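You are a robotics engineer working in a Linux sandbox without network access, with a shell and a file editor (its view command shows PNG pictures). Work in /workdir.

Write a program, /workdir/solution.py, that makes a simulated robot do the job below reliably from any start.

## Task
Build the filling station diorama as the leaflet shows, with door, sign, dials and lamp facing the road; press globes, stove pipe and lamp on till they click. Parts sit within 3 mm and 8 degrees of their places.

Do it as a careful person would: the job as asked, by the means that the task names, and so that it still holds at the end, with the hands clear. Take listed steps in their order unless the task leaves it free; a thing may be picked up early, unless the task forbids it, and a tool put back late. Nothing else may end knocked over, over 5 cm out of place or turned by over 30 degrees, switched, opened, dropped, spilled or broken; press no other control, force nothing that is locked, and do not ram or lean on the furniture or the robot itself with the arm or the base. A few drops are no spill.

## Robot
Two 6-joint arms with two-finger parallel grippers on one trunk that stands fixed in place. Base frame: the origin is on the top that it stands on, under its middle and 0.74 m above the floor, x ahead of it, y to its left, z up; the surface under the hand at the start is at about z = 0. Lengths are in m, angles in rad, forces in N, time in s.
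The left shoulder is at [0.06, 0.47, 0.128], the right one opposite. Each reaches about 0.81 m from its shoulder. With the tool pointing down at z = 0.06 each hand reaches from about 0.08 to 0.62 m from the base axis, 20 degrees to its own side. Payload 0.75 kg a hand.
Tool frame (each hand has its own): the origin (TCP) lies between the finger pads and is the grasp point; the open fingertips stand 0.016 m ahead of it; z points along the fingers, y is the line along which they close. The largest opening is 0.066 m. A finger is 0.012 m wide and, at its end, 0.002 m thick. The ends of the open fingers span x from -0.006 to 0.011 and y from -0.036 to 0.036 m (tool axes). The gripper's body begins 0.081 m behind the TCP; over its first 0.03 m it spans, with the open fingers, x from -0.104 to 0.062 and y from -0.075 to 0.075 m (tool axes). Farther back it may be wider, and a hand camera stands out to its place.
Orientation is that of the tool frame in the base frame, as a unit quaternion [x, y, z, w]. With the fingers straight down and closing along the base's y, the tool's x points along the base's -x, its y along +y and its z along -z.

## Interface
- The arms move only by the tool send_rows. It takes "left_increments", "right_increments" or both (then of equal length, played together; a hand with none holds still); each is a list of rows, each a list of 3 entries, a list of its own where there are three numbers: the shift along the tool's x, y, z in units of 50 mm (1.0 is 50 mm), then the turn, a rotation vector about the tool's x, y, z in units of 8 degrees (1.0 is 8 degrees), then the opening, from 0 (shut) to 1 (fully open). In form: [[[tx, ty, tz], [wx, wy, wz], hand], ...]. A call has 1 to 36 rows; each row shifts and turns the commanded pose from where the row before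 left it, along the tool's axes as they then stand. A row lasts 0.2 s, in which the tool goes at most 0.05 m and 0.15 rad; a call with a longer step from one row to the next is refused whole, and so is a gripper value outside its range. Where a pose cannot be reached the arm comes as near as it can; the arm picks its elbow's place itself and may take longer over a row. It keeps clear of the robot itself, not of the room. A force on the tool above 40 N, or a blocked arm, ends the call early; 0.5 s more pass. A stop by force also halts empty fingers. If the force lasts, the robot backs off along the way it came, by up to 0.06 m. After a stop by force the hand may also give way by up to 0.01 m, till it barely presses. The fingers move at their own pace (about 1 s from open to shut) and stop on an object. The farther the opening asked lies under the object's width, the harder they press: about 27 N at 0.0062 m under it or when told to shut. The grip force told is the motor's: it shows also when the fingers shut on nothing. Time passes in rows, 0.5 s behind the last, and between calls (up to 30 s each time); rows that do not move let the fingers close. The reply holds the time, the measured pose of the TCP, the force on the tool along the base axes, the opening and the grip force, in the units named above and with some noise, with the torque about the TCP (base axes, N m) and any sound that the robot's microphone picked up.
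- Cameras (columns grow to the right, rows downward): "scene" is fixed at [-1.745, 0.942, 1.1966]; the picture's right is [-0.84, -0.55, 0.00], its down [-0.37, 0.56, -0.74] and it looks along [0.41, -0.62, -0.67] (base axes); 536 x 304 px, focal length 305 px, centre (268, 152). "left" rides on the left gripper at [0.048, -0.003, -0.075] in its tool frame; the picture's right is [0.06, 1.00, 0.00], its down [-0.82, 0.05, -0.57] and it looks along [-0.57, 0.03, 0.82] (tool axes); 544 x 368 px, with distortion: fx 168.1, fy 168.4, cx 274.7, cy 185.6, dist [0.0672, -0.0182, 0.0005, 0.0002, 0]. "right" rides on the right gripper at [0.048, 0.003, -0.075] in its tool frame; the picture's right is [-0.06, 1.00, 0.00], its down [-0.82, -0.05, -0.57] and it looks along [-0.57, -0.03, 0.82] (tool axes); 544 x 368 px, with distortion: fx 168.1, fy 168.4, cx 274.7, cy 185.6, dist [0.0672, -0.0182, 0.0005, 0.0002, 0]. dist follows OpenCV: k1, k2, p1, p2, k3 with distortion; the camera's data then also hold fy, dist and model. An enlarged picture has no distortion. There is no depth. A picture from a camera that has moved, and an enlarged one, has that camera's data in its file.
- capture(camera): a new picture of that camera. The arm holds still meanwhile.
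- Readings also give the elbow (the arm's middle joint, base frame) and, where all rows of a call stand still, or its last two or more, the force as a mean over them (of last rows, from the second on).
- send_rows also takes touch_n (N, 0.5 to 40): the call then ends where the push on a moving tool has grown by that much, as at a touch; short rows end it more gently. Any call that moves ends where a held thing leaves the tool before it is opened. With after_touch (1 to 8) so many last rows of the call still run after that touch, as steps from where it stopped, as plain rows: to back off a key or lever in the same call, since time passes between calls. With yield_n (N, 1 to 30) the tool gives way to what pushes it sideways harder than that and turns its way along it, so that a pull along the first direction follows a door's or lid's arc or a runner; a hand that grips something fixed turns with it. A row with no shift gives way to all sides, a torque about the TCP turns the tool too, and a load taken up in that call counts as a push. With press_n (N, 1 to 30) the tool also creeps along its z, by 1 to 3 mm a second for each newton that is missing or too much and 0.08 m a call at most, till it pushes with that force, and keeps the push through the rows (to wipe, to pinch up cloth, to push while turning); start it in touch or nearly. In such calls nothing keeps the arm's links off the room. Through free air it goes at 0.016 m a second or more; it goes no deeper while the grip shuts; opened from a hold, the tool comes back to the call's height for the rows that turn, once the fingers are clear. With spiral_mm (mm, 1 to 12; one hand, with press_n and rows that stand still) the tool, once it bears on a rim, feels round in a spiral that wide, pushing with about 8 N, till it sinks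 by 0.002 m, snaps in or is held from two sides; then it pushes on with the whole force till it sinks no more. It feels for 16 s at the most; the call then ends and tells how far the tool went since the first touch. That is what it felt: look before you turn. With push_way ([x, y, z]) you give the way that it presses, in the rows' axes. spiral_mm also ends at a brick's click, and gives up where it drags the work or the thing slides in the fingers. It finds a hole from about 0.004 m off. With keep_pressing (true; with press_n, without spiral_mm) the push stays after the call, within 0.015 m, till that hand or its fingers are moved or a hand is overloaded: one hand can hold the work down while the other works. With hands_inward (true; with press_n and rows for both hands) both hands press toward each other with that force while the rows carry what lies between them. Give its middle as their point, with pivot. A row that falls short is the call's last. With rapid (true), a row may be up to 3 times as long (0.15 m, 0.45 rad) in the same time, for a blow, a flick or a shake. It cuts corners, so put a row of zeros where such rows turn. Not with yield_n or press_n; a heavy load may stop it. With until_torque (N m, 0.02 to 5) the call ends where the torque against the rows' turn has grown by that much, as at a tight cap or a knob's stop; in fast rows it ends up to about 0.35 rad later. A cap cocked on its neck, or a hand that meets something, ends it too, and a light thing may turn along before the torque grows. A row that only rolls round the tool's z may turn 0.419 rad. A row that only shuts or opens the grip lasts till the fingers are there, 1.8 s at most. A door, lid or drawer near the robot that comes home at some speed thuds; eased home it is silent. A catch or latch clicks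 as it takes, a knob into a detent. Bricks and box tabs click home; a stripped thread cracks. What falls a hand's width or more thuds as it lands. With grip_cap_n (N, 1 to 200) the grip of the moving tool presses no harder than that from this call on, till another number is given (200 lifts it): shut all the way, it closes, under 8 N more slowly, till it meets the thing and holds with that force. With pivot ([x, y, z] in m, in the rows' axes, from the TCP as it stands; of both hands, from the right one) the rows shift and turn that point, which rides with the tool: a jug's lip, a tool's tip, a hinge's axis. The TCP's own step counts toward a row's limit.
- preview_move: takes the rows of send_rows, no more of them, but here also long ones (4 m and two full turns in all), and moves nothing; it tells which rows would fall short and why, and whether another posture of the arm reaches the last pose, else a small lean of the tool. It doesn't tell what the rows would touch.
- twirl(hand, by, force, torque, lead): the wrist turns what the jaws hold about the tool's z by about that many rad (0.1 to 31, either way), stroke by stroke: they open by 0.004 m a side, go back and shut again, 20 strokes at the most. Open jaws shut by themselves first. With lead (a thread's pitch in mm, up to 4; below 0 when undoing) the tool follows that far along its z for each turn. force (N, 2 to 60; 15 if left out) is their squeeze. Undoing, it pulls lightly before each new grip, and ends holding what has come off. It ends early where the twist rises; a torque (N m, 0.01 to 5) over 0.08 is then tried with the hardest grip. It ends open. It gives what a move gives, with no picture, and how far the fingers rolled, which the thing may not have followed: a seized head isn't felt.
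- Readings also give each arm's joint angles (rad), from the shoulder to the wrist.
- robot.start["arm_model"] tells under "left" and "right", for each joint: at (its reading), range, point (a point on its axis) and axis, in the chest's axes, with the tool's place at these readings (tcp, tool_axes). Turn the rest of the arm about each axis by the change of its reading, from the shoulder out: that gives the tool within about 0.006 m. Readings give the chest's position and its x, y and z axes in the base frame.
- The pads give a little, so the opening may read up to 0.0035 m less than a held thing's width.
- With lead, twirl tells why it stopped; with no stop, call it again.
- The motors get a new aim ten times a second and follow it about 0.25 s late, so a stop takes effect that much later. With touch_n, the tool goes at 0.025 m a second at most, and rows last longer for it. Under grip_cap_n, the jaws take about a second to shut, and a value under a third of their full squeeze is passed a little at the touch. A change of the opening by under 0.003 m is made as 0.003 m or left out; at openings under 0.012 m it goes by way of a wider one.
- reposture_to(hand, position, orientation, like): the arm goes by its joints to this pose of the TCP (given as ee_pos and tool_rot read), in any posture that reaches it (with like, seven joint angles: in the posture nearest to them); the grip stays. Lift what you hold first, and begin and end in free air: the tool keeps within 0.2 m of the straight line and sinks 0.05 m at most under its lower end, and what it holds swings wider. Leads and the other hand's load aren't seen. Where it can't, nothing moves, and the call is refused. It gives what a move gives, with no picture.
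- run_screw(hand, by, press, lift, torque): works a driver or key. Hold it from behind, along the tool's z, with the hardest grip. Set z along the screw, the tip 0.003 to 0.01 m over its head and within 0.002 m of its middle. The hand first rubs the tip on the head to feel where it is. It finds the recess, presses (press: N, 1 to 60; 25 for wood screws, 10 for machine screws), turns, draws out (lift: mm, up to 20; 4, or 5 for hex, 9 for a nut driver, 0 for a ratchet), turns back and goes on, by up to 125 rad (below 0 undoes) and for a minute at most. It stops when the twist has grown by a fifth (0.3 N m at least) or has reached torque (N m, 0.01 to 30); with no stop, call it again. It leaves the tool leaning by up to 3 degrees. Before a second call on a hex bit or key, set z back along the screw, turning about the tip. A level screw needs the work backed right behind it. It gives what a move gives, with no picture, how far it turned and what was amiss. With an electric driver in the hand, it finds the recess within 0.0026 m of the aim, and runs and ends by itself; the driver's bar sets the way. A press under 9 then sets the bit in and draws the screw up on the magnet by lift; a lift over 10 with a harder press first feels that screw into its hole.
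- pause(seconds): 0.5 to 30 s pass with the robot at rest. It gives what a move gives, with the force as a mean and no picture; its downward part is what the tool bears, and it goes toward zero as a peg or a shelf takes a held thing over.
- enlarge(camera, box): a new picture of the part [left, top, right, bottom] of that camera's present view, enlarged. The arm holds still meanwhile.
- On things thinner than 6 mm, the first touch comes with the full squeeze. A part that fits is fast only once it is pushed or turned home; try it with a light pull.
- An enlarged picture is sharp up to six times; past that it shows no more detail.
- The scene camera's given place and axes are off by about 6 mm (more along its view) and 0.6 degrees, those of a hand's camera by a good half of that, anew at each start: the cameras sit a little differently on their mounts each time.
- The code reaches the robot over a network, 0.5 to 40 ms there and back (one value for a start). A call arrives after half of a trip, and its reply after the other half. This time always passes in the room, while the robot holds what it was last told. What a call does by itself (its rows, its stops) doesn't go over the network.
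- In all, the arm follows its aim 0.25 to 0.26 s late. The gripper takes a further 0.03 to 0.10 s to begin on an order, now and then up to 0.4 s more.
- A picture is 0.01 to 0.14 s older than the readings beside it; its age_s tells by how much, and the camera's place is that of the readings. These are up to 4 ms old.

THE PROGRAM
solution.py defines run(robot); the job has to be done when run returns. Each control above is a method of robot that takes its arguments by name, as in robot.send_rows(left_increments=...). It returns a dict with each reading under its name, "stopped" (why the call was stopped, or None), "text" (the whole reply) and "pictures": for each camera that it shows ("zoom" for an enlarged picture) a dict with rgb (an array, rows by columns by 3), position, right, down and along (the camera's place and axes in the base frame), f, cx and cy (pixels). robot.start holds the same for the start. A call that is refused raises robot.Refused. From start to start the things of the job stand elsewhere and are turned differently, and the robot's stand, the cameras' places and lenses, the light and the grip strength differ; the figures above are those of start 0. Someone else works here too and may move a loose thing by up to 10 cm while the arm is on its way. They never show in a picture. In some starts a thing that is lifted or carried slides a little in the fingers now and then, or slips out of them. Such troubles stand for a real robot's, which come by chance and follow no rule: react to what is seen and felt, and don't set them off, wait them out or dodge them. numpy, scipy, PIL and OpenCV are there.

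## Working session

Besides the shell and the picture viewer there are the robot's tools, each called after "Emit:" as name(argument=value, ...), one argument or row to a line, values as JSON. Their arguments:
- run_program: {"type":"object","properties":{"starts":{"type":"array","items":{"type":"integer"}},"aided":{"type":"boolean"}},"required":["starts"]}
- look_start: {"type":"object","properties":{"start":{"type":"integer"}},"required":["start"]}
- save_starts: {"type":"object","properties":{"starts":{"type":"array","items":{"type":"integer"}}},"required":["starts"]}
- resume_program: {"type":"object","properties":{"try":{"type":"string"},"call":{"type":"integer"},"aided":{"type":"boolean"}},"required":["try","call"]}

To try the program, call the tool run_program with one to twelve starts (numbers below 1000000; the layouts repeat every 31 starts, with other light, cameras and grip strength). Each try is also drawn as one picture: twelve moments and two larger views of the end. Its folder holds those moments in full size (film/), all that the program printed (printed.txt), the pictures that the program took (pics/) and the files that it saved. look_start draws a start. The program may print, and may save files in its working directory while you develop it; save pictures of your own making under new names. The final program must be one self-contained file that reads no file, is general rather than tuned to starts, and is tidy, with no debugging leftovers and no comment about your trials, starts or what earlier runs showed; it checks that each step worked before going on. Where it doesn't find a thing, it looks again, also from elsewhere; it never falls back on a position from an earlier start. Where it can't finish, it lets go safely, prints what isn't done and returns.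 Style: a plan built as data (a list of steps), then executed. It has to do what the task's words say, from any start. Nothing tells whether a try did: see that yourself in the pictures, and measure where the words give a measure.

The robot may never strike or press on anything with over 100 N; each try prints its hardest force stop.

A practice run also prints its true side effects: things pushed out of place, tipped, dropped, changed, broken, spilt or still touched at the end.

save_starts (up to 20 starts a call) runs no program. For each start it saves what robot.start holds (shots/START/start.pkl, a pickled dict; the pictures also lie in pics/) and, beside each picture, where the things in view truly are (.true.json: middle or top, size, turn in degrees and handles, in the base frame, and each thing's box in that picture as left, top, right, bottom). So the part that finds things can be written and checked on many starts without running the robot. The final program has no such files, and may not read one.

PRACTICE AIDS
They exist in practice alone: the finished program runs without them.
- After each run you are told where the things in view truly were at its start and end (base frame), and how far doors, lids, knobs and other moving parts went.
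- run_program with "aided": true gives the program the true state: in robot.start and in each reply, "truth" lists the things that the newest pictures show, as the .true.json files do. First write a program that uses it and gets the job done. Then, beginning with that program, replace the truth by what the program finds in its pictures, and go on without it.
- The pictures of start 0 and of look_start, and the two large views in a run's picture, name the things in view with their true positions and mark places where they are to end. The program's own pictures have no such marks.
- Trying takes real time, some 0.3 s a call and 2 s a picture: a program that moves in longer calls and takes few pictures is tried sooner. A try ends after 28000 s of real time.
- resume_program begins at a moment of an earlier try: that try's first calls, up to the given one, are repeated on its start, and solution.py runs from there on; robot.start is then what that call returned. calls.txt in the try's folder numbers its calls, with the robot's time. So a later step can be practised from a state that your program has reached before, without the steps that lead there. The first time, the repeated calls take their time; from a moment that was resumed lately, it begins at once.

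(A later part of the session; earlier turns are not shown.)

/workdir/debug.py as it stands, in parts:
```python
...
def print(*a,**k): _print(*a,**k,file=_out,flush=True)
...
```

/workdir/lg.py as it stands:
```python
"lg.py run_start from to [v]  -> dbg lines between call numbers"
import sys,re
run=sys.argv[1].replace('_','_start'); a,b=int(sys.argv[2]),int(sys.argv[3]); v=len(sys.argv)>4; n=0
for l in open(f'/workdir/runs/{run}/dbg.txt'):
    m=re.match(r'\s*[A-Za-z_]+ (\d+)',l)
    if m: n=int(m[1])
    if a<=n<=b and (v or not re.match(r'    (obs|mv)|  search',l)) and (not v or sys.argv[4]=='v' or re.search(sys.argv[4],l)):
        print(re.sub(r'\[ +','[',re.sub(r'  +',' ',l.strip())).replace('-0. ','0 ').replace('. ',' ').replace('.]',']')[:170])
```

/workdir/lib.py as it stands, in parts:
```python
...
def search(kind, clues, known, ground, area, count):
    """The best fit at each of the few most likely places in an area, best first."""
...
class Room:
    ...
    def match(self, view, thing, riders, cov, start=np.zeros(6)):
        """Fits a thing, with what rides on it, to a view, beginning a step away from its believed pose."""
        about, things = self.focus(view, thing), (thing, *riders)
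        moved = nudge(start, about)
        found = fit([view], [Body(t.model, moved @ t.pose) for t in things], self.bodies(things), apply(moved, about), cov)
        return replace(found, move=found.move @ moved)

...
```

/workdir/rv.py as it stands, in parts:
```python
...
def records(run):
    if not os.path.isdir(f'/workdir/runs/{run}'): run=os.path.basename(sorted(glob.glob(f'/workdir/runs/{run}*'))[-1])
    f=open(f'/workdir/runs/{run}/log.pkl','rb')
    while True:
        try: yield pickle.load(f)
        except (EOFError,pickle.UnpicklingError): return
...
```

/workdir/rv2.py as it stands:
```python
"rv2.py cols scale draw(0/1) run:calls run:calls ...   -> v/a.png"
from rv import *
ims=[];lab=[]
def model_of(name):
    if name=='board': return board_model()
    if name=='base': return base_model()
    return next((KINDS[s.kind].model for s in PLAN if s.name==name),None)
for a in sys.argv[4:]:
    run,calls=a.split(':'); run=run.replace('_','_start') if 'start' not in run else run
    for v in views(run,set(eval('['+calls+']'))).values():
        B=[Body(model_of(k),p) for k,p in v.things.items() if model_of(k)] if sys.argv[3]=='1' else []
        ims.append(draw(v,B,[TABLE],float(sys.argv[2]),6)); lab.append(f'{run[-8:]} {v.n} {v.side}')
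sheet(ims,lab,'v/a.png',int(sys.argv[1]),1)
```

```bash
cd /workdir && python lg.py 020_34 218 275 | cut -c1-160| head -50; echo; python lg.py 020_34 752 900 | cut -c1-150 | head -70
```

```text
regain 218 t320 back wall sup 0.53 sh 0.86 n 28 moved [-0.1 0.1 0 0 -0.2 0 ]
check 218 t320 None offset [-0.1 0 0 0.2 0 0 ] sd
STEP 218 t320 cpu 73 shop front
plan 218 t320 shop front left 3.7 tilt 1 az -12 cam up > tilt 0 az -85 cam up final [0 0 66] w5 d6
weigh shop front 1.11 -> 2.52
confirm 222 t341 shop front 0.35/0.17/0.79 0.35/0.17/0.79 moved [-1 0.8 0.2 0.2 0.6 -0.4]
confirm 224 t343 shop front 0.35/0.17/0.78 0.62/0.15/0.86 0.35/0.17/0.79 0.61/0.14/0.85 moved [0.3 0.2 0.5 0 -0.1 0.1]
grip 230 t348 0.0 -> 2.4 F 27.7 moved [-0.2 -0.1 0.4 0 0 0 ]
Setback: the shop front has left the fingers.
grip 233 t351 14.0 -> 14.3 F 0.1 moved [-0.4 0.2 -0.9 0 0.2 0 ]
seek 242 t362 shop front 0.09 [308 216 69]
SOUND 259 thud

check 752 t1120 None offset [0.1 0.2 0.1 -0.2 0 -0.1] sd
STEP 752 t1120 cpu 216 yellow pump's globe
plan 752 t1120 yellow pump's globe left 24.6 tilt 12 az 12 cam up > tilt 12 az -150 cam up station [0 0 17] w20 d12
confirm 755 t1156 yellow pump's globe 0.55/0.61/0.84 0.54/0.61/0.84 moved [-1.2 1.5 2.6 -2.4 0.8 -0.6]
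confirm 757 t1158 yellow pump's globe 0.54/0.61/0.84 0.65/0.63/0.84 0.54/0.61/0.85 0.65/0.63/0.84 moved [0.2 0 0.2 3.1 -0.3 0.4]
grip 764 t1165 0.0 -> 18.5 F 27.4 moved [0.1 0.3 -0.4 0 0 -0.1]
regain 766 t1167 yellow pump's globe sup 0.55 sh 0.95 n 46 moved [0.1 0 0 -0.9 0.8 4.4]
regain 770 t1178 yellow pump's globe sup 0.36 sh 0.89 n 48 moved [0.1 0 0.1 -0.5 -0.8 -0.2]
STOPPED 772 send_rows stopped in row 1 (left hand): the force on the tool passed its limit at 41 N (the readings are from after the stop); the command
Setback: the left arm was stopped: stopped in row 1 (left hand): the force on the tool passed its limit at 41 N (the readings are from after the stop)
regain 776 t1182 yellow pump's globe sup 0.39 sh 0.92 n 49 moved [-0.6 -0.1 1.4 0.8 -22.3 1.5]
STOPPED 779 send_rows stopped in row 1 (left hand): the force on the tool passed its limit at 40 N (the readings are from after the stop); the command
Setback: the left arm was stopped: stopped in row 1 (left hand): the force on the tool passed its limit at 40 N (the readings are from after the stop)
regain 784 t1199 yellow pump's globe sup 0.54 sh 0.80 n 48 moved [-0.1 -0.1 0.5 8.7 6.2 3.2]
bear 790 t1206 [0 0 0] read [-0.4 1 -2.5] moved [-0.5 -0.1 -0.2 0.2 -0.1 -0.2] {'stops so far': '2, the hardest at 41 N'}
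grip 791 t1207 29.0 -> 28.3 F 0.0 moved [0.1 2.3 -0.9 -0.3 0.1 0.1]
plan 792 t1208 yellow pump's globe left 24.8 tilt 12 az -1 cam lo > tilt 12 az 30 cam lo station [0 0 17] w20 d12
confirm 795 t1248 yellow pump's globe 0.51/0.59/0.75 0.50/0.58/0.77 moved [0.4 -5.9 1.7 -2.2 -1 -3.2]
confirm 797 t1250 yellow pump's globe 0.52/0.58/0.79 0.51/0.58/0.79 0.50/0.48/0.67 0.61/0.56/0.75 moved [-0.5 -0.1 0.6 -6.2 -0.4 -3.3]
grip 806 t1259 0.0 -> 18.5 F 28.0 moved [1.4 0.1 0.3 -0.2 0.2 -0.5]
regain 808 t1261 yellow pump's globe sup 0.41 sh 0.86 n 72 moved [-0.2 -0.3 0.1 1.2 2.4 0.4]
regain 811 t1262 yellow pump's globe sup 0.22 sh 0.79 n 73 moved [0 -0.1 0 0.1 0 0 ]
STOPPED 816 send_rows stopped in row 1 (left hand): the force on the tool passed its limit at 40 N (the readings are from after the stop); the command
Setback: the left arm was stopped: stopped in row 1 (left hand): the force on the tool passed its limit at 40 N (the readings are from after the stop)
regain 820 t1269 yellow pump's globe sup 0.22 sh 0.82 n 73 moved [0 0 0 -0.1 -0.1 0 ]
STOPPED 825 send_rows stopped in row 1 (left hand): the force on the tool passed its limit at 42 N (the readings are from after the stop); the command
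Setback: the left arm was stopped: stopped in row 1 (left hand): the force on the tool passed its limit at 42 N (the readings are from after the stop)
regain 829 t1276 yellow pump's globe sup 0.42 sh 0.84 n 71 moved [0 0 0 0.8 0.2 0.1]
bear 835 t1283 [0 0 0] read [3.6 -5.8 -1.3] moved [0.2 -0.8 0 -0.2 0 0.1] {'stops so far': '4, the hardest at 42 N'}
grip 836 t1284 29.0 -> 28.3 F 0.1 moved [-0.3 -1.3 -1 0.3 -0.2 0 ]
plan 837 t1286 yellow pump's globe left 26.0 tilt 6 az 11 cam up > tilt 6 az 30 cam up station [0 0 17] w20 d12
confirm 840 t1325 yellow pump's globe 0.57/0.70/0.79 0.57/0.66/0.79 moved [1.6 -0.5 3 -3.9 0 -2.7]
confirm 842 t1327 yellow pump's globe 0.58/0.70/0.80 0.62/0.61/0.85 0.57/0.68/0.82 0.61/0.59/0.84 moved [0.6 1 0.1 5 1.2 1.5]
grip 849 t1334 0.0 -> 18.5 F 27.7 moved [0.2 1.3 -1.5 -0.1 0.2 0.1]
regain 851 t1336 yellow pump's globe sup 0.50 sh 0.93 n 45 moved [-0.2 0.2 0.1 1.3 2 -0.5]
regain 854 t1338 yellow pump's globe sup 0.43 sh 0.93 n 45 moved [0 0 0 -0.1 0.7 -0.1]
STOPPED 859 send_rows stopped in row 1 (left hand): the force on the tool passed its limit at 43 N (the readings are from after the stop); the command
Setback: the left arm was stopped: stopped in row 1 (left hand): the force on the tool passed its limit at 43 N (the readings are from after the stop)
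regain 863 t1344 yellow pump's globe sup 0.44 sh 0.93 n 46 moved [0 0 0 -0.1 -0.1 -0.1]
STOPPED 868 send_rows stopped in row 1 (left hand): the force on the tool passed its limit at 40 N (the readings are from after the stop); the command
Setback: the left arm was stopped: stopped in row 1 (left hand): the force on the tool passed its limit at 40 N (the readings are from after the stop)
FAILED yellow pump's globe
regain 872 t1351 yellow pump's globe sup 0.46 sh 0.94 n 45 moved [0 0 0 0.3 -0.1 0 ]
bear 880 t1359 [0 0 0] read [-4 6.7 -2 ] moved [0.4 -0.8 1 0.1 0 0.1] {'stops so far': '6, the hardest at 43 N'}
grip 881 t1360 29.0 -> 28.7 F 0.0 moved [0.1 0.4 -0.1 -0.1 0 0 ]
grip 884 t1369 66.0 -> 65.5 F 0.1 moved [-0.7 -1 -0.3 -0.3 0.1 0 ]
END 884 t1369 cpu 345 {'send_rows': [558, 1022.0855832099915], 'capture': [78, 54.514800786972046], 'enlarge': [248, 144.59239840507507]}
```

```bash
cd /workdir && cat t48.py; python t48.py 020_34 224 234 v | cut -c1-200; python t48.py 020_34 764 780 v | cut -c1-200; cat runs/020_start34/printed.txt | tail -32 | cut -c1-200; python rv2.py 3 0.6 1 020_34:224,226,232,233
```

```text
from rp import *
run=sys.argv[1].replace('_','_start'); a,b=int(sys.argv[2]),int(sys.argv[3])
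for x in records(run):
    if x[0]>b: break
    if x[0]<a: continue
    if x[1]=='call' and x[2]=='send_rows':
        h=list(x[3])[0].split('_')[0]; r=x[4]; q=np.array(r[h+'_joint angles'])
        print(x[0],h,len(x[3][h+'_increments']),'pos',np.array(r[h+'_ee_pos'])*1e3,'q',q[[0,1,3,4,5,6]].round(2),'mast %.0f'%(off_mast(h,joints(h,frame(Rotation.from_quat(r[h+'_tool_rot']).as_matrix(),r[h+'_ee_pos'])))*1e3),r['stopped'],re.findall(r'(?:short|reach)[^\n]{0,80}',r['text'])[:1])
    if x[1]=='view' and len(sys.argv)>4: print('   view',x[2],x[3],x[9],'arm',(x[5][:3,3]*1e3).round(1))
   view 224 left base arm [302.2 214.5 130.9]
   view 224 left board arm [302.1 214.5 130.8]
   view 224 left shop front arm [302.1 214.6 130.8]
225 left 3 pos [294.2 227.8  96.1] q [ 0.8   0.06  1.95  0.    1.19 -2.4 ] mast 301 None []
   view 226 left shop front arm [305.9 215.6 101.8]
227 left 1 pos [293.9 228.6  92.7] q [ 0.8   0.06  1.96  0.    1.18 -2.39] mast 301 None []
228 left 1 pos [293.7 228.3  93.1] q [ 0.8   0.06  1.96  0.    1.18 -2.39] mast 301 None []
229 left 4 pos [293.1 228.4  75.3] q [ 0.8   0.09  1.99  0.    1.12 -2.39] mast 300 None []
230 left 2 pos [292.9 228.5  74.9] q [ 0.8   0.09  2.    0.    1.12 -2.39] mast 300 None []
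231 left 5 pos [292.6 228.9  96.5] q [ 0.8   0.05  1.96  0.01  1.19 -2.4 ] mast 301 None []
233 left 2 pos [292.3 228.7  97.3] q [ 0.8   0.05  1.96  0.    1.19 -2.39] mast 300 None []
234 left 4 pos [292.8 228.2 128.3] q [ 0.8   0.02  1.89  0.    1.29 -2.39] mast 300 None []
764 left 2 pos [275.  181.4  28.9] q [ 1.05  0.22  2.01 -0.27  0.94 -1.7 ] mast 217 None []
765 left 6 pos [275.3 180.7  52.8] q [ 1.05  0.18  1.98 -0.26  1.02 -1.72] mast 216 None []
   view 766 left yellow pump's globe arm [278.9 167.4  56.8]
767 left 36 pos [280.4 209.   88.2] q [0.76 0.12 1.92 0.2  1.23 0.84] mast 313 None []
768 left 10 pos [280.5 211.   54.5] q [0.73 0.18 1.98 0.25 1.13 1.03] mast 320 None []
   view 769 left base arm [292.4 202.4  57.5]
   view 769 left board arm [292.3 202.7  57.5]
   view 770 left yellow pump's globe arm [292.3 202.7  57.5]
771 left 2 pos [280.8 208.6  38.6] q [0.74 0.22 1.98 0.26 1.09 1.03] mast 319 None []
772 left 1 pos [280.2 205.6  33.6] q [0.74 0.24 1.98 0.27 1.08 1.03] mast 318 stopped in row 1 (left hand): the force on the tool passed its limit at 41 N (the readings are from after the stop); the c
773 left 3 pos [283.4 205.7  57.7] q [0.74 0.18 1.96 0.26 1.14 1.05] mast 319 None []
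774 left 1 pos [284.2 209.4  54.7] q [0.73 0.19 1.96 0.25 1.14 1.04] mast 321 None []
   view 775 left base arm [296.  200.9  57.7]
   view 775 left board arm [296.  200.9  57.6]
   view 776 left yellow pump's globe arm [296.  200.9  57.6]
777 left 7 pos [286.5 208.   40. ] q [0.6  0.44 1.77 0.45 1.46 0.87] mast 351 None []
778 left 1 pos [286.5 208.2  40. ] q [0.6  0.44 1.77 0.45 1.46 0.87] mast 351 None []
779 left 1 pos [286.6 207.9  39.9] q [0.6  0.44 1.77 0.46 1.46 0.87] mast 351 stopped in row 1 (left hand): the force on the tool passed its limit at 40 N (the readings are from after the stop); the c
780 left 3 pos [286.6 208.4  61.4] q [0.6  0.39 1.76 0.45 1.5  0.88] mast 351 None []
missing ['shop front', "yellow pump's globe"]
```

View /workdir/v/a.png

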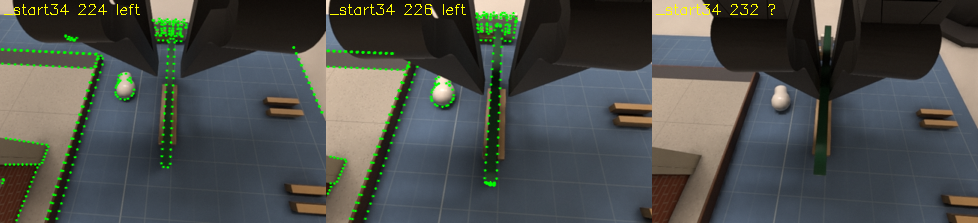

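```bash
cd /workdir && python - <<'E'
from rp import *
for x in records('020_start34'):
    if x[0]>245: break
    if x[0]>=229 and x[1]=='call' and x[2]=='send_rows':
        r=x[4]; print(x[0],r['time'],r['left_finger_gap'],r['left_grasp_force'],r.get('heard'),r['stopped'],r['left_wrist_force'])
E
grep -h "grip .* 0.0 ->" runs/020_start3[1259]/dbg.txt runs/020_start4*/dbg.txt | awk '{printf "%s ", $6} END {print ""}' | fold -w 200
```

```text
229 347.2 0.014 0.0 None None [0.4, 0.3, 4.8]
230 348.4 0.0024 27.7 None None [2.2, -2.4, 5.8]
231 349.9 0.0024 27.8 None None [0.3, 0.4, -7.9]
233 351.1 0.0143 0.1 None None [0.5, -1.3, -6.5]
234 352.4 0.0143 0.1 None None [0.6, -1.1, -6.9]
235 358.0 0.0655 0.0 None None [7.5, -7.6, 1.9]
239 361.6 0.0655 0.2 None None [-4.1, 5.5, -3.9]
243 364.4 0.0655 0.1 None None [-7.7, 5.5, -4.3]
16.8 4.0 4.0 4.0 4.0 24.8 12.0 4.0 21.2 4.0 29.2 20.8 20.8 16.0 4.8 11.6 18.4 18.4 17.0 3.7 3.7 3.7 3.7 24.8 10.4 3.7 21.5 21.5 4.1 29.2 20.7 20.7 15.9 11.5 18.5 18.5 17.2 3.7 3.7 3.7 3.7 24.9 12.1 3.
7 21.3 21.6 4.2 29.0 20.9 20.9 15.8 11.4 18.7 18.5 42.9 16.8 4.0 4.0 4.0 4.0 24.8 12.5 4.0 21.5 4.0 29.0 20.8 15.8 11.6 18.5 18.5 18.5 18.5 43.7 16.8 3.9 3.9 3.9 3.9 25.0 10.5 3.9 21.8 4.3 29.3 16.0 1
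6.0 11.3 18.7 18.3 28.9 42.8 44.9 16.9 3.8 3.8 3.8 3.8 24.8 10.7 3.8 4.2 29.1 15.9 15.9 11.4 18.5 18.6 18.5 17.3 4.0 4.0 4.0 4.0 25.0 13.5 4.0 21.8 4.3 29.3 16.0 16.0 11.7 18.7 18.7 17.0 4.0 4.0 4.0 4
.0 25.0 36.2 10.5 4.0 21.5 4.3 29.3 16.0 16.0 11.5 18.7 18.5 17.3 3.8 50.2 3.8 3.8 25.0 11.8 3.8 21.4 4.2 29.1 20.8 16.0 11.5 18.6 18.6 
```

```bash
cd /workdir && python lg.py 020_44 388 440 | cut -c1-190| head -40; python t48.py 020_44 388 408 | cut -c1-260;  grep -n "oil drum" runs/020_start44/dbg.txt | head -3
```

```text
regain 388 t621 sign sup 0.41 sh 0.84 n 164 moved [-0.9 0.6 -0.2 -0.2 -0.1 -0.3]
weigh sign 1.20 -> 5.65
check 388 t621 None offset [-0.4 -0.7 -0.2 0.1 -0.2 -0.3] sd
STEP 388 t621 cpu 142 oil drum
plan 388 t621 oil drum right 4.3 tilt 11 az -104 cam lo > tilt 12 az 93 cam lo final [0 0 24] w24 d6
grip 390 t631 66.0 -> 65.4 F 0.2 moved [0.1 -0.6 0.6 -0.5 0.1 -0.2]
weigh oil drum 0.50 -> 0.50
confirm 392 t638 oil drum 0.70/0.53/0.80 0.69/0.54/0.79 moved [0 -0.1 1.8 -0.2 -0.4 -3.6]
weigh oil drum 0.50 -> 1.00
confirm 394 t640 oil drum 0.71/0.53/0.80 0.68/0.56/0.79 0.70/0.52/0.79 0.68/0.56/0.79 moved [-0.4 0.2 -0.6 -0.1 0 -1 ]
Setback: the oil drum does not show before the fingers.
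grip 397 t643 32.6 -> 32.9 F 0.1 moved [-0.1 -0.1 0.2 0 0 0 ]
plan 398 t645 oil drum right 4.3 tilt 12 az -167 cam lo > tilt 12 az 92 cam lo final [0 0 24] w24 d6
confirm 401 t662 oil drum 0.03/-0.60/0.25 0.09/0.42/0.28 moved [0 0 0 0 0 0]
Setback: the oil drum is not where it was thought to be.
grip 402 t663 32.6 -> 32.9 F 0.0 moved [-0.1 0 0 0.1 -0.1 0 ]
STOPPED 404 send_rows stopped in row 27 (right hand): the arm was blocked (upper arm on something outside); the commanded pose is now the measured one
Setback: the right arm was stopped: stopped in row 27 (right hand): the arm was blocked (upper arm on something outside); the commanded pose is now the measured one.
STOPPED 405 send_rows stopped in row 6 (right hand): the arm was blocked (upper arm on something outside); the commanded pose is now the measured one
Setback: the right arm was stopped: stopped in row 6 (right hand): the arm was blocked (upper arm on something outside); the commanded pose is now the measured one.
STOPPED 406 send_rows stopped in row 5 (right hand): the arm was blocked (upper arm on something outside); the commanded pose is now the measured one
Setback: the right arm was stopped: stopped in row 5 (right hand): the arm was blocked (upper arm on something outside); the commanded pose is now the measured one.
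STOPPED 407 send_rows stopped in row 4 (right hand): the arm was blocked (upper arm on something outside); the commanded pose is now the measured one
Setback: the right arm was stopped: stopped in row 4 (right hand): the arm was blocked (upper arm on something outside); the commanded pose is now the measured one.
STOPPED 408 send_rows stopped in row 4 (right hand): the arm was blocked (upper arm on something outside); the commanded pose is now the measured one
Setback: the right arm was stopped: stopped in row 4 (right hand): the arm was blocked (upper arm on something outside); the commanded pose is now the measured one.
FAILED oil drum
STEP 409 t682 cpu 150 fence
plan 409 t682 fence right 6.8 tilt 35 az 89 cam lo > tilt 36 az 92 cam lo final [0 0 30] w5 d6
confirm 412 t692 fence 0.48/0.29/0.75 0.48/0.29/0.75 moved [-1.4 2.5 0.3 0.6 2.1 0.4]
confirm 414 t694 fence 0.48/0.29/0.75 0.64/0.22/0.84 0.49/0.30/0.75 0.66/0.22/0.87 moved [0.1 -0.4 0.4 0 -0.5 -0.1]
grip 424 t702 0.0 -> 4.2 F 33.2 moved [3.2 1 1.7 0 0.1 0.1]
regain 426 t704 fence sup 0.62 sh 0.90 n 73 moved [0 -0.1 0.4 0.3 -0.5 -0.2]
regain 429 t711 fence sup 0.64 sh 0.85 n 69 moved [0.1 -0.2 0.1 0 0.1 -0.2]
watch 429 t711 True offset [-1.5 -2.1 32.7 -0.3 0 0.5] sd [0.38 0.62 0.37 0.44 0.5 0.38]
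stand_by 431 t720 left az 169 out 127 up 51
regain 432 t720 fence sup 0.45 sh 0.79 n 271 moved [0.2 0 -0.4 -0.2 -0.3 -0.2]
watch 432 t720 True offset [-0.5 -2.5 30.1 -0.2 -0.1 0.1] sd [0.36 0.25 0.23 0.18 0.42 0.32]
regain 434 t723 fence sup 0.50 sh 0.82 n 283 moved [0.1 0 0.1 0 -0.4 -0.2]
watch 434 t723 True offset [0 0.9 13.8 0.4 -0.3 -0.1] sd [0.44 0.23 0.27 0.19 0.41 0.33]
389 left 24 pos [280.8 424.9 196.1] q [-0.35 -0.46  2.26  0.63  1.49 -1.9 ] mast 373 None []
390 left 2 pos [280.2 424.6 195.7] q [-0.35 -0.46  2.26  0.64  1.49 -1.9 ] mast 372 None []
391 right 30 pos [ 213.6 -362.2  116.7] q [ 0.64 -0.37  2.34 -0.03  1.36  2.47] mast 343 None []
393 right 3 pos [ 178.3 -318.6   92.7] q [ 0.89 -0.29  2.36  0.02  1.28  2.78] mast 285 None []
395 right 3 pos [ 174.6 -324.3   64.9] q [ 0.88 -0.24  2.43  0.02  1.18  2.79] mast 288 None []
397 right 2 pos [ 174.5 -324.4   64.7] q [ 0.88 -0.24  2.44  0.02  1.18  2.79] mast 288 None []
398 right 5 pos [ 175.6 -317.7   92.9] q [ 0.89 -0.29  2.36  0.03  1.29  2.79] mast 285 None []
399 right 36 pos [ 154.3 -300.1  109.7] q [ 0.92 -0.33  2.34  0.15  1.33 -0.08] mast 281 None []
400 right 32 pos [ 136.  -285.8  126.3] q [ 0.94 -0.37  2.32  0.24  1.36 -2.47] mast 277 None []
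402 right 2 pos [ 136.  -285.8  126.4] q [ 0.94 -0.37  2.32  0.24  1.36 -2.47] mast 277 None []
403 right 4 pos [ 141.7 -285.4  155.9] q [ 0.92 -0.39  2.24  0.24  1.47 -2.48] mast 281 None []
404 right 36 pos [ 166.  -325.3  140.3] q [ 0.95 -0.57  2.39 -0.01  1.32 -0.22] mast 293 stopped in row 27 (right hand): the arm was blocked (upper arm on something outside); the commanded pose is now the measured one []
405 right 12 pos [ 175.4 -332.1  135.1] q [ 0.95 -0.57  2.41 -0.07  1.3   0.12] mast 294 stopped in row 6 (right hand): the arm was blocked (upper arm on something outside); the commanded pose is now the measured one []
406 right 8 pos [ 171.3 -330.8  134. ] q [ 0.95 -0.57  2.41 -0.05  1.3   0.26] mast 294 stopped in row 5 (right hand): the arm was blocked (upper arm on something outside); the commanded pose is now the measured one []
407 right 6 pos [ 178.7 -335.9  131.5] q [ 0.95 -0.57  2.42 -0.1   1.28  0.45] mast 295 stopped in row 4 (right hand): the arm was blocked (upper arm on something outside); the commanded pose is now the measured one []
408 right 4 pos [ 185.6 -339.6  130.6] q [ 0.95 -0.57  2.43 -0.14  1.27  0.6 ] mast 295 stopped in row 4 (right hand): the arm was blocked (upper arm on something outside); the commanded pose is now the measured one []
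19:  search 37 oil drum [ 187. -328.   26.] up1.0 e0.63 c0.57 | [ 187. -328.   26.] up1.0 e0.63 c0.57 | [ 187. -328.   25.] up1.0 e0.64 c0.54
20:  seek 37 t38 oil drum 0.92 [ 187. -328.   26.]
685:STEP 388 t621 cpu 142 oil drum
```

```bash
cd /workdir && python lg.py 020_48 631 720 | cut -c1-165| head -60; python t48.py 020_48 652 662 | cut -c1-130
```

```text
check 631 t994 None offset [0 0 0.1 -0.4 0 -0.2] sd
STEP 631 t994 cpu 171 yellow pump's globe
plan 631 t994 yellow pump's globe left 12.5 tilt 16 az -80 cam up > tilt 72 az -14 cam lo final [0 0 17] w20 d12
confirm 635 t1012 yellow pump's globe 0.55/0.55/0.84 0.55/0.55/0.84 moved [-0.5 3.1 2.4 0.7 -0.9 0.5]
confirm 637 t1014 yellow pump's globe 0.55/0.55/0.84 0.79/0.63/0.92 0.55/0.55/0.84 0.79/0.63/0.92 moved [0 -0.7 -0.9 -0.2 1.1 -1.8]
grip 645 t1022 0.0 -> 18.5 F 29.1 moved [0.7 -0.9 -0.3 0.2 0.2 0 ]
regain 647 t1024 yellow pump's globe sup 0.77 sh 0.93 n 48 moved [-0.9 -0.3 0.3 -0.4 3.7 -1.1]
regain 650 t1031 yellow pump's globe sup 0.49 sh 0.77 n 36 moved [-2.4 -5.4 -3.7 -11.1 -9.8 72.9]
watch 650 t1031 True offset [-3.9 -5.1 29.5 10.3 -11.2 72.9] sd [1.68 0.58 0.43 2.75 4.77 8.32]
stand_by 651 t1035 right az -75 out 171 up 47
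regain 652 t1035 yellow pump's globe sup 0.60 sh 0.81 n 33 moved [7.5 -2.7 -1.6 -3.2 11.5 8 ]
watch 652 t1035 True offset [0.8 -0.4 29 -0.7 -5.8 82.7] sd [0.65 2.08 0.46 5.52 1.83 9.72]
Setback: the yellow pump's globe has slid too far in the fingers.
STOPPED 656 send_rows stopped in row 29 (left hand): the force on the tool passed its limit at 45 N (the readings are from after the stop); the commanded pose is now
Setback: the left arm was stopped: stopped in row 29 (left hand): the force on the tool passed its limit at 45 N (the readings are from after the stop); the commande
STOPPED 658 send_rows stopped in row 13 (left hand): the force on the tool passed its limit at 65 N (the readings are from after the stop); the commanded pose is now
Setback: the left arm was stopped: stopped in row 13 (left hand): the force on the tool passed its limit at 65 N (the readings are from after the stop); the commande
STOPPED 660 send_rows stopped in row 13 (left hand): the force on the tool passed its limit at 44 N (the readings are from after the stop); the commanded pose is now
Setback: the left arm was stopped: stopped in row 13 (left hand): the force on the tool passed its limit at 44 N (the readings are from after the stop); the commande
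STOPPED 662 send_rows stopped in row 14 (left hand): the force on the tool passed its limit at 40 N (the readings are from after the stop); the commanded pose is now
Setback: the left arm was stopped: stopped in row 14 (left hand): the force on the tool passed its limit at 40 N (the readings are from after the stop); the commande
STOPPED 664 send_rows stopped in row 14 (left hand): the force on the tool passed its limit at 51 N (the readings are from after the stop); the commanded pose is now
Setback: the left arm was stopped: stopped in row 14 (left hand): the force on the tool passed its limit at 51 N (the readings are from after the stop); the commande
STOPPED 666 send_rows stopped in row 13 (left hand): the force on the tool passed its limit at 51 N (the readings are from after the stop); the commanded pose is now
Setback: the left arm was stopped: stopped in row 13 (left hand): the force on the tool passed its limit at 51 N (the readings are from after the stop); the commande
FAILED yellow pump's globe
STOPPED 668 send_rows stopped in row 13 (left hand): the force on the tool passed its limit at 59 N (the readings are from after the stop); the commanded pose is now
STOPPED 670 send_rows stopped in row 31 (left hand): the force on the tool passed its limit at 51 N (the readings are from after the stop); the commanded pose is now
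END 671 t1108 cpu 188 {'send_rows': [452, 873.8841223716736], 'capture': [37, 24.380834102630615], 'enlarge': [182, 115.42238926887512]}
653 left 3 pos [326.  -66.6 153.4] q [ 1.41  0.63  1.36 -1.43  1.09  1.95] mast 66 None []
654 right 11 pos [ 260.5 -416.3  201.9] q [-0.38 -0.55  2.31  0.68  1.53 -1.79] mast 362 None []
655 left 36 pos [245.1 122.  121.3] q [ 0.7   0.15  1.98  0.93  1.18 -0.17] mast 329 None []
656 left 29 pos [379.7 190.5  98. ] q [ 0.33  0.5   2.37  2.2   1.53 -1.61] mast 405 stopped in row 29 (left hand): the force on t
657 left 3 pos [379.4 190.6 117.9] q [ 0.33  0.44  2.37  2.19  1.51 -1.58] mast 402 None []
658 left 13 pos [375.4 191.7  98. ] q [ 0.33  0.49  2.39  2.21  1.54 -1.63] mast 404 stopped in row 13 (left hand): the force on t
659 left 3 pos [374.7 190.3 118.3] q [ 0.34  0.42  2.4   2.21  1.51 -1.6 ] mast 400 None []
660 left 13 pos [375.8 190.9  97.8] q [ 0.33  0.5   2.38  2.2   1.53 -1.62] mast 404 stopped in row 13 (left hand): the force on t
661 left 3 pos [376.5 190.3 116.7] q [ 0.33  0.43  2.39  2.2   1.5  -1.58] mast 401 None []
662 left 14 pos [373.9 188.6  95. ] q [ 0.34  0.48  2.38  2.19  1.49 -1.63] mast 403 stopped in row 14 (left hand): the force on t
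```

```bash
cd /workdir && python rv2.py 3 0.6 1 020_48:647,649,650,652; python lg.py 020_39 744 790 | cut -c1-165| head -40; python t48.py 020_39 760 772 | cut -c1-130
```

```text
check 744 t1127 None offset [-0.1 0.4 0.2 0.1 0 0.1] sd
STEP 744 t1127 cpu 193 red pump's globe
plan 744 t1127 red pump's globe left 29.7 tilt 50 az 176 cam lo > tilt 48 az 30 cam up station [0 0 17] w20 d12
grip 746 t1163 66.0 -> 66.0 F 0.1 moved [0.2 0.3 0.1 0 0 0.1]
confirm 749 t1174 red pump's globe 0.54/0.04/0.74 0.55/0.03/0.75 moved [-1 1 0.3 -2.4 3 2.8]
confirm 751 t1176 red pump's globe 0.53/0.04/0.74 0.70/0.02/0.81 0.54/0.04/0.74 0.69/0.02/0.80 moved [-0.2 -0.1 0.1 0.2 -0.8 0.2]
grip 756 t1182 0.0 -> 18.5 F 31.6 moved [-0.1 0.3 0.4 -0.1 -0.1 -0.1]
regain 758 t1184 red pump's globe sup 0.63 sh 0.88 n 57 moved [3.9 -0.8 0.7 0.3 7.5 -11.4]
regain 762 t1193 red pump's globe sup 0.62 sh 0.80 n 57 moved [0 0.1 0.1 4.5 2 0.9]
STOPPED 764 send_rows stopped in row 2 (left hand): the force on the tool passed its limit at 52 N (the readings are from after the stop); the commanded pose is now 
Setback: the left arm was stopped: stopped in row 2 (left hand): the force on the tool passed its limit at 52 N (the readings are from after the stop); the commanded
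regain 768 t1197 red pump's globe sup 0.63 sh 0.83 n 49 moved [-0.1 0 0.1 -3.2 -2.8 -0.2]
STOPPED 770 send_rows stopped in row 1 (left hand): the force on the tool passed its limit at 49 N (the readings are from after the stop); the commanded pose is now 
Setback: the left arm was stopped: stopped in row 1 (left hand): the force on the tool passed its limit at 49 N (the readings are from after the stop); the commanded
regain 774 t1208 red pump's globe sup 0.66 sh 0.85 n 51 moved [-0.2 -0.1 -0.1 0.3 -0.7 0.2]
bear 779 t1213 [0 0 0] read [-1.3 0 -1 ] moved [0 -0.1 0 0 0 0 ] {'stops so far': '2, the hardest at 52 N'}
grip 780 t1214 29.0 -> 28.7 F 0.0 moved [0.1 0 -0.1 0 0 0 ]
plan 781 t1216 red pump's globe left 29.4 tilt 49 az 166 cam lo > tilt 48 az 30 cam up station [0 0 17] w20 d12
confirm 783 t1248 red pump's globe 0.53/0.03/0.74 0.43/0.03/0.56 moved [0.8 0 0.3 -0.8 4.3 0.1]
confirm 785 t1251 red pump's globe 0.55/0.03/0.75 0.69/0.04/0.80 0.54/0.04/0.75 0.68/0.04/0.77 moved [-0.4 0.3 -0.1 0.6 -0.2 0.1]
760 left 3 pos [302.6 189.1  46.3] q [ 1.33  0.37  2.1  -1.12  1.22 -0.48] mast 122 None []
763 left 2 pos [306.2 182.4  38. ] q [ 1.33  0.38  2.13 -1.21  1.15 -0.4 ] mast 127 None []
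764 left 2 pos [306. 182.  38.] q [ 1.33  0.38  2.13 -1.21  1.15 -0.4 ] mast 127 stopped in row 2 (left hand): the force on the to
765 left 3 pos [306.9 179.4  58.4] q [ 1.33  0.33  2.12 -1.19  1.17 -0.46] mast 126 None []
766 left 1 pos [304.8 185.5  47.9] q [ 1.33  0.35  2.13 -1.18  1.17 -0.37] mast 127 None []
769 left 2 pos [304.7 183.2  34.6] q [ 1.32  0.39  2.11 -1.15  1.16 -0.45] mast 125 None []
770 left 1 pos [304.8 182.8  33.6] q [ 1.32  0.39  2.1  -1.15  1.16 -0.46] mast 126 stopped in row 1 (left hand): the force on the
771 left 3 pos [305.9 181.2  54.4] q [ 1.32  0.34  2.1  -1.14  1.18 -0.51] mast 126 None []
772 left 36 pos [195.3 215.1  44.1] q [ 0.68  0.25  2.11  0.62  1.32 -2.52] mast 334 None []
```

View /workdir/v/a.png

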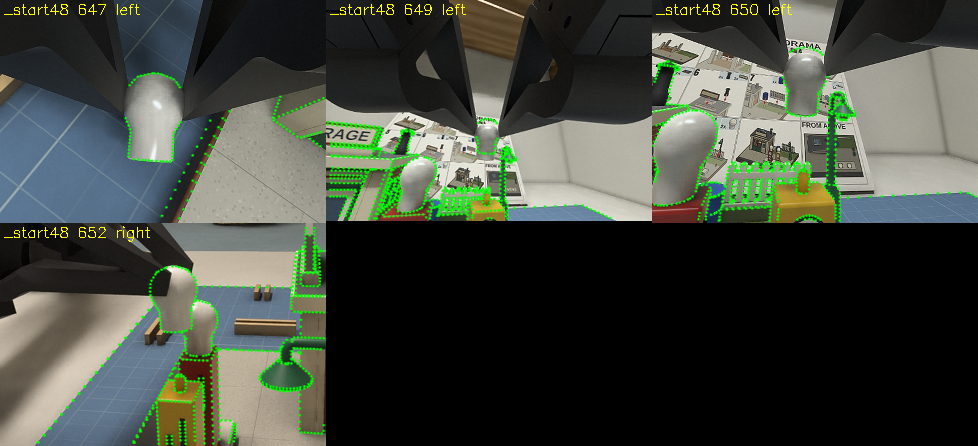

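```bash
cd /workdir && python rv2.py 3 0.6 1 020_39:761,762,767; python t48.py 020_39 760 770 v | grep view | head -8;  python lg.py 020_36 160 215 | cut -c1-165| head -50
```

```text
   view 761 left base arm [303.9 189.7  44.9]
   view 761 left board arm [303.9 189.7  44.7]
   view 762 left red pump's globe arm [303.9 189.7  44.7]
   view 767 left base arm [306.1 186.3  46.5]
   view 767 left board arm [306.1 186.3  46.5]
   view 768 left red pump's globe arm [306.1 186.3  46.5]
regain 160 t261 left side wall sup 0.40 sh 0.93 n 131 moved [-0.3 -0.2 -0.2 0.2 0.1 -0.1]
check 160 t261 None offset [-0.3 -0.1 -0.2 0.2 0.1 -0.1] sd
STEP 160 t261 cpu 91 right side wall
plan 160 t261 right side wall left 13.1 tilt 36 az -180 cam up > tilt 36 az -88 cam up final [0 0 70] w51 d9
confirm 163 t269 right side wall 0.43/0.37/0.85 0.43/0.45/0.85 moved [-0.3 -0.3 0.1 -0.8 0.2 -0.2]
confirm 165 t272 right side wall 0.43/0.37/0.85 0.49/0.24/0.90 0.43/0.45/0.85 0.49/0.30/0.89 moved [0.2 0.3 -0.8 0.2 -0.3 0.1]
grip 170 t278 0.0 -> 50.2 F 29.8 moved [1.2 -1 0.4 0 0.1 0.4]
regain 172 t279 right side wall sup 0.86 sh 0.97 n 68 moved [-0.7 0 0.3 -0.1 -0.1 0.1]
regain 175 t285 right side wall sup 0.83 sh 0.95 n 71 moved [-0.1 0.2 0.4 -0.1 0.1 0.1]
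watch 175 t285 True offset [-0.7 -2.4 105.9 -0.8 -0.1 -0.1] sd [0.57 0.25 0.93 0.17 0.59 0.26]
stand_by 176 t289 right az -74 out 131 up 50
regain 177 t289 right side wall sup 0.64 sh 0.92 n 164 moved [-0.2 0.1 -0.4 0.1 -0.1 0 ]
watch 177 t289 True offset [-1.1 -2.4 106.3 -0.9 -0.3 -0.1] sd [0.3 0.28 0.32 0.19 0.27 0.29]
regain 179 t291 right side wall sup 0.63 sh 0.93 n 171 moved [-0.2 0.1 -0.1 0.4 0 -0.1]
watch 179 t291 True offset [-0.5 -1.5 87 0 -0.2 -0.2] sd [0.3 0.6 0.32 0.45 0.26 0.43]
regain 180 t291 right side wall sup 0.80 sh 0.94 n 71 moved [0 0 0.1 -0.4 0 0.1]
watch 180 t291 True offset [-0.5 -1.8 87 -0.4 -0.2 0 ] sd [0.28 0.21 0.27 0.16 0.27 0.23]
peck 185 t296 True offset [0.3 -0.2 70.3 0.1 0 0.1] sd
slide_home 186 t298 True offset [-1.1 0.3 17.1 0.1 0.5 0.2] sd
faces_right 186 t298 True offset [-1.1 0.3 17.1 0.1 0.5 0.2] sd
bear 187 t300 [0 0 0] read [2.6 -3.7 -0.4] moved [0.4 0 -0.8 -0.1 -0.1 -0.1] {}
grip 188 t305 60.1 -> 51.1 F 0.1 moved [0 0.4 0 0 0 0 ]
STOPPED 189 send_rows stopped in row 6 (left hand): the force on the tool passed its limit at 40 N (the readings are from after the stop); the commanded pose is now 
Setback: the left arm was stopped: stopped in row 6 (left hand): the force on the tool passed its limit at 40 N (the readings are from after the stop); the commanded
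grip 190 t313 60.1 -> 51.5 F 0.1 moved [0 0 0 0 0 0.2]
STOPPED 191 send_rows stopped in row 4 (left hand): the force on the tool passed its limit at 40 N (the readings are from after the stop); the commanded pose is now 
plan 191 t314 right side wall right 4.1 tilt 6 az 1 cam lo > tilt 6 az -178 cam lo final [0 0 66] w5 d6
grip 194 t326 66.0 -> 65.9 F 0.1 moved [0 -0.3 0 0 -0.2 0 ]
regain 196 t332 right side wall sup 0.00 sh 0.08 n 60 moved [0 0 0 0 0 0]
confirm 196 t332 right side wall moved [0 0 0 0 0 0]
Setback: the right side wall is not where it was put.
grip 197 t334 14.0 -> 14.6 F 0.1 moved [0.2 0.4 0.1 0 0 0 ]
seek 206 t342 right side wall 0.45 [395 -35 64]
plan 206 t342 right side wall right 4.5 tilt 5 az -1 cam up > tilt 6 az 1 cam up final [0 0 66] w5 d6
confirm 208 t349 right side wall 0.08/-0.07/0.67 0.02/-0.06/0.31 moved [0 0 0 0 0 0]
Setback: the right side wall is not where it was thought to be.
grip 209 t350 14.0 -> 13.7 F 0.0 moved [0 -0.2 -0.1 0 0 0 ]
```

View /workdir/v/a.png

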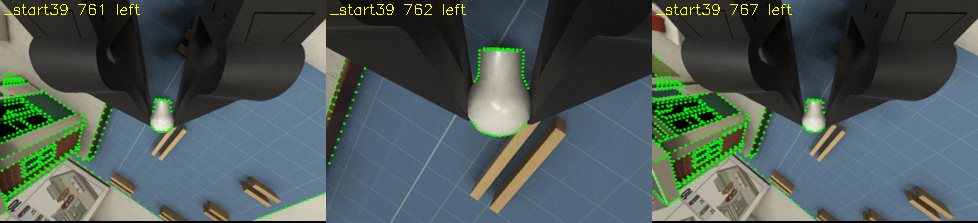

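```bash
cd /workdir && for f in runs/01[6-9]_*/dbg.txt runs/020_*/dbg.txt; do if grep -q "w51" $f; then echo $f; grep -A60 "w51" $f | grep -E "w51|slide_home|grip|check|STOP|Setb" | head -6 | cut -c1-150; fi; done; python lg.py 020_36 183 189 v | cut -c1-150; python t48.py 020_36 183 191 | cut -c1-120; sed -n 1,75p src/20_models.py | grep -n -i -A12 "def base_model"
```

```text
runs/018_start5/dbg.txt
  plan 135 t209 right side wall left 12.5 tilt 30 az -178 cam up > tilt 30 az  -87 cam up final [-0.  0. 70.] w51 d9
  grip 146 t224 0.0 -> 49.9 F 33.1 moved [ 1.  -0.2  0.8 -0.3 -0.3  0.3]
runs/019_start10/dbg.txt
  plan 109 t172 right side wall left 12.8 tilt 36 az  179 cam up > tilt 36 az  -91 cam up final [ 0.  0. 70.] w51 d9
  grip 121 t189 0.0 -> 49.9 F 33.0 moved [ 0.3 -0.2  0.1  0.  -0.1 -0. ]
runs/019_start23/dbg.txt
  plan 132 t206 right side wall left 14.5 tilt 48 az -179 cam lo > tilt 48 az  -88 cam lo final [ 0.  0. 70.] w51 d9
  grip 143 t229 0.0 -> 50.0 F 24.5 moved [-1.1  0.7  0.6 -0.1 -0.1  0. ]
  slide_home 159 t251 True offset [-0.4  0.3 23.4 -0.1  0.2 -0.2] sd 
  grip 161 t254 60.1 -> 60.1 F 0.0 moved [ 1.2 -0.   1.4 -0.1 -0.2 -0.2]
  check 163 t255 None offset [ 0.3 -0.1 -0.1  0.2 -0.4 -0.3] sd 
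runs/020_start36/dbg.txt
  plan 160 t261 right side wall left 13.1 tilt 36 az -180 cam up > tilt 36 az  -88 cam up final [ 0.  0. 70.] w51 d9
  grip 170 t278 0.0 -> 50.2 F 29.8 moved [ 1.2 -1.   0.4  0.   0.1  0.4]
  slide_home 186 t298 True offset [-1.1  0.3 17.1  0.1  0.5  0.2] sd 
  grip 188 t305 60.1 -> 51.1 F 0.1 moved [-0.   0.4  0.   0.  -0.   0. ]
   STOPPED 189 send_rows stopped in row 6 (left hand): the force on the tool passed its limit at 40 N (the readings are from after the stop); the comm
Setback: the left arm was stopped: stopped in row 6 (left hand): the force on the tool passed its limit at 40 N (the readings are from after the stop)
runs/020_start49/dbg.txt
  plan 124 t176 right side wall left 13.0 tilt 36 az -179 cam up > tilt 36 az  -89 cam up final [ 0.  0. 70.] w51 d9
  grip 136 t193 0.0 -> 50.2 F 26.7 moved [ 0.3 -0.2  0.1 -0.   0.  -0. ]
mv 183 t293 1 off [-0.1 -0.5 -0.2 -0.3 -0.2 -0.4] F [-1.2 2.7 -5.9]
mv 184 t294 1 off [0.4 -0.4 4 -0.2 -0.1 0.1] F [-6.4 7.8 -6.3]
mv 185 t296 6 off [0.3 -0.3 -0.1 0.1 0 0.1] F [11.5 -16.3 3.5]
peck 185 t296 True offset [0.3 -0.2 70.3 0.1 0 0.1] sd
mv 186 t298 10 off [-0.7 0.3 -4.7 0.1 0.5 0.1] F [0 -0.7 4.5]
slide_home 186 t298 True offset [-1.1 0.3 17.1 0.1 0.5 0.2] sd
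faces_right 186 t298 True offset [-1.1 0.3 17.1 0.1 0.5 0.2] sd
bear 187 t300 [0 0 0] read [2.6 -3.7 -0.4] moved [0.4 0 -0.8 -0.1 -0.1 -0.1] {}
grip 188 t305 60.1 -> 51.1 F 0.1 moved [0 0.4 0 0 0 0 ]
STOPPED 189 send_rows stopped in row 6 (left hand): the force on the tool passed its limit at 40 N (the readings are from after the stop); the command
Setback: the left arm was stopped: stopped in row 6 (left hand): the force on the tool passed its limit at 40 N (the readings are from after the stop)
183 left 1 pos [364.9 -87.8 179.7] q [0.96 0.67 0.85 0.4  1.1  2.46] mast 248 None []
184 left 1 pos [365.3 -87.7 183.9] q [0.96 0.67 0.84 0.39 1.11 2.48] mast 248 None []
185 left 6 pos [365.3 -87.6 172.8] q [0.96 0.67 0.87 0.4  1.08 2.47] mast 248 None []
186 left 10 pos [365.  -87.3 119.6] q [0.96 0.69 1.02 0.44 0.94 2.4 ] mast 248 None []
187 left 3 pos [365.4 -87.3 118.8] q [0.96 0.69 1.02 0.44 0.93 2.39] mast 248 None []
188 left 2 pos [365.  -87.3 118.8] q [0.96 0.69 1.02 0.44 0.93 2.39] mast 248 None []
189 left 6 pos [361.  -66.7 119.6] q [0.94 0.64 1.09 0.45 0.96 2.35] mast 254 stopped in row 6 (left hand): the force on
190 left 2 pos [361.  -66.7 119.6] q [0.94 0.64 1.09 0.45 0.96 2.35] mast 254 None []
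191 left 4 pos [359.4 -59.4 119.7] q [0.94 0.62 1.12 0.44 0.98 2.33] mast 256 stopped in row 4 (left hand): the force on
28:def base_model():
29-    top, tall, core, lip, slot = 16.14§, 75.65§, 4.92§, 8.95§, 2.97§
30-    cx, cy, sx, sy = -65.11§, 41.31§, 50.08§, 31.04§
31-    ex, ey = 138.27§, 88.62§
32-    solids = [box(140, 90, (0, top), "walnut", 1.5), decal("+z", top, (ex, ey), "paving"),
33-              decal("+z", top, (ex, (-ey, -70.37§)), "road", 2),
34-              decal("+z", top, ((-113.40§, -16.58§), (10.74§, 72.44§)), "floor", 2),
35-              decal("+z", top, ((-1.16§, ex), (27.67§, ey)), "grass", 2)]
36-    up, low = (top, top + tall), (top, top + 74.61§)
37-    pr, ph, pn, pt = 2.50§, 7.10§, 1.54§, 0.50§
38-    for a, b in product((-1, 1), repeat=2):
39-        x, y = cx + a * sx, cy + b * sy
40-        solids += [box((x - core, x + core), (y - core, y + core), up, "cream"), peg(x, y, up[1], pr, ph, "cream", pn, pt)]
```

```bash
cd /workdir && grep -h "Setback" runs/01[5-9]_*/dbg.txt runs/020_*/dbg.txt | sed -E 's/stopped in row [0-9]+//; s/at [0-9]+ N.*//' | cut -c1-110 | sort | uniq -c | sort -rn | head -50; grep -n "left the fingers\|did not close" runs/01[5-9]_*/dbg.txt runs/020_*/dbg.txt | cut -c1-140; grep -H "SOUND.*thud" runs/01[5-9]_*/dbg.txt runs/020_*/dbg.txt | cut -c1-100
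```

```text
     28 Setback: send_rows was refused: row 1 steps farther than a row can; nothing moved.
     19 Setback: the left arm was stopped:  (left hand): the force on the tool passed its limit 
     16 Setback: the right arm was stopped:  (right hand): the force on the tool passed its limit 
     14 Setback: the left arm finds no clear way.
     11 Setback: the lamp did not click.
     11 Setback: no way to grip and carry the fence.
     10 Setback: the left arm cannot reach there.
      9 Setback: the yellow pump's globe is not where it was thought to be.
      9 Setback: the fingers did not close on the roof as they should.
      9 Setback: no way to grip and carry the sign.
      8 Setback: the right arm was stopped:  (right hand): the arm was blocked (upper arm on something outside); the c
      7 Setback: the stove pipe cannot be gripped and carried as it seems to lie.
      7 Setback: the shop front does not show before the fingers.
      7 Setback: the fence cannot be gripped and carried as it seems to lie.
      7 Setback: the counter does not show in the fingers.
      7 Setback: the counter cannot be gripped and carried as it seems to lie.
      6 Setback: the stove pipe did not click.
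      6 Setback: the sign was confused with the fence.
      6 Setback: the roof does not go in.
      6 Setback: the oil drum does not sit right.
      6 Setback: the oil drum does not go in.
      5 Setback: it is not clear how the lamp lies.
      4 Setback: the stove pipe does not show in the fingers.
      4 Setback: the red pump is not where it was thought to be.
      4 Setback: the back wall does not show over its place.
      4 Setback: no way to grip and carry the lamp.
      4 Setback: no way to grip and carry the back wall.
      3 Setback: the yellow pump's globe did not click.
      3 Setback: the sign does not go in.
      3 Setback: the shop front does not sit right.
      3 Setback: the red pump's globe is not where it was thought to be.
      3 Setback: the oil drum is not where it was thought to be.
      2 Setback: the sign is not where it was thought to be.
      2 Setback: the right arm cannot reach there.
      2 Setback: the red pump's globe did not click.
      2 Setback: the left arm was stopped:  (left hand): the arm was blocked; the commanded pose is now the measured o
      2 Setback: no way to grip and carry the stove pipe.
      1 Setback: the yellow pump's globe has slid too far in the fingers.
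      1 Setback: the yellow pump's globe does not show before the fingers.
      1 Setback: the yellow pump's globe cannot be gripped and carried as it seems to lie.
      1 Setback: the stove pipe is not where it was thought to be.
      1 Setback: the sign does not sit right.
      1 Setback: the shop front is not where it was thought to be.
      1 Setback: the shop front is not where it was put.
      1 Setback: the shop front has left the fingers.
      1 Setback: the shop front does not show in its place.
      1 Setback: the roof is not where it was thought to be.
      1 Setback: the roof has slid too far in the fingers.
      1 Setback: the roof does not show in its place.
      1 Setback: the roof does not show before the fingers.
runs/015_start0/dbg.txt:377:Setback: the fingers did not close on the roof as they should.
runs/015_start0/dbg.txt:402:Setback: the fingers did not close on the roof as they should.
runs/015_start0/dbg.txt:425:Setback: the fingers did not close on the roof as they should.
runs/015_start0/dbg.txt:449:Setback: the fingers did not close on the roof as they should.
runs/015_start1/dbg.txt:395:Setback: the fingers did not close on the roof as they should.
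runs/015_start9/dbg.txt:334:Setback: the fingers did not close on the roof as they should.
runs/015_start9/dbg.txt:358:Setback: the fingers did not close on the roof as they should.
runs/015_start9/dbg.txt:380:Setback: the fingers did not close on the roof as they should.
runs/015_start9/dbg.txt:400:Setback: the fingers did not close on the roof as they should.
runs/015_start9/dbg.txt:1129:Setback: the fingers did not close on the red pump's globe as they should.
runs/016_start0/dbg.txt:742:Setback: the fingers did not close on the sign as they should.
runs/016_start30/dbg.txt:2887:Setback: the fingers did not close on the yellow pump's globe as they should.
runs/020_start34/dbg.txt:343:Setback: the shop front has left the fingers.
runs/020_start34/dbg.txt:   SOUND 259 thud
runs/020_start36/dbg.txt:   SOUND 427 thud
```

```bash
cd /workdir && python - <<'E'
import re,glob
# large in-hand shifts seen by regain while held
for f in sorted(glob.glob('runs/019_*/dbg.txt')+glob.glob('runs/020_*/dbg.txt')):
    held=False; out=[]
    for l in open(f):
        if re.search(r'grip .* 0.0 ->',l): held=True
        elif re.search(r'^\s*grip ',l): held=False
        m=re.match(r'\s*regain (\d+) t\d+ (.*) sup (\S+) sh (\S+) n \d+ moved \[(.*)\]',l)
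        if m and held:
            v=[float(x) for x in m[5].split()]
            if max(map(abs,v[:3]))>2.5 or (max(map(abs,v[3:]))>5 and 'globe' not in m[2]): out.append(f"{m[1]}:{m[2][:9]}:{max(map(abs,v[:3])):.0f}mm/{max(map(abs,v[3:])):.0f}d")
    print(f[5:17],' '.join(out))
E
```

```text
019_start10/ 616:lamp:2mm/12d
019_start17/ 318:sign:4mm/4d 589:lamp:0mm/6d 591:lamp:3mm/18d
019_start20/ 560:lamp:1mm/9d
019_start23/ 
019_start26/ 
019_start29/ 51:counter:1mm/10d 324:stove pip:3mm/9d
019_start6/d 420:oil drum:3mm/0d 613:lamp:0mm/5d
019_start7/d 
020_start31/ 
020_start32/ 
020_start33/ 139:right sid:6mm/0d
020_start34/ 706:lamp:2mm/6d
020_start35/ 
020_start36/ 391:back wall:4mm/10d 412:back wall:21mm/43d
020_start39/ 758:red pump':4mm/11d
020_start42/ 363:oil drum:1mm/5d
020_start44/ 326:stove pip:2mm/8d 649:lamp:3mm/7d
020_start45/ 92:left side:6mm/0d 235:roof:6mm/1d 382:fence:3mm/3d
020_start48/ 127:left side:3mm/0d 365:sign:4mm/1d 569:lamp:3mm/3d 650:yellow pu:5mm/73d 652:yellow pu:8mm/12d
020_start49/ 415:fence:5mm/1d
```

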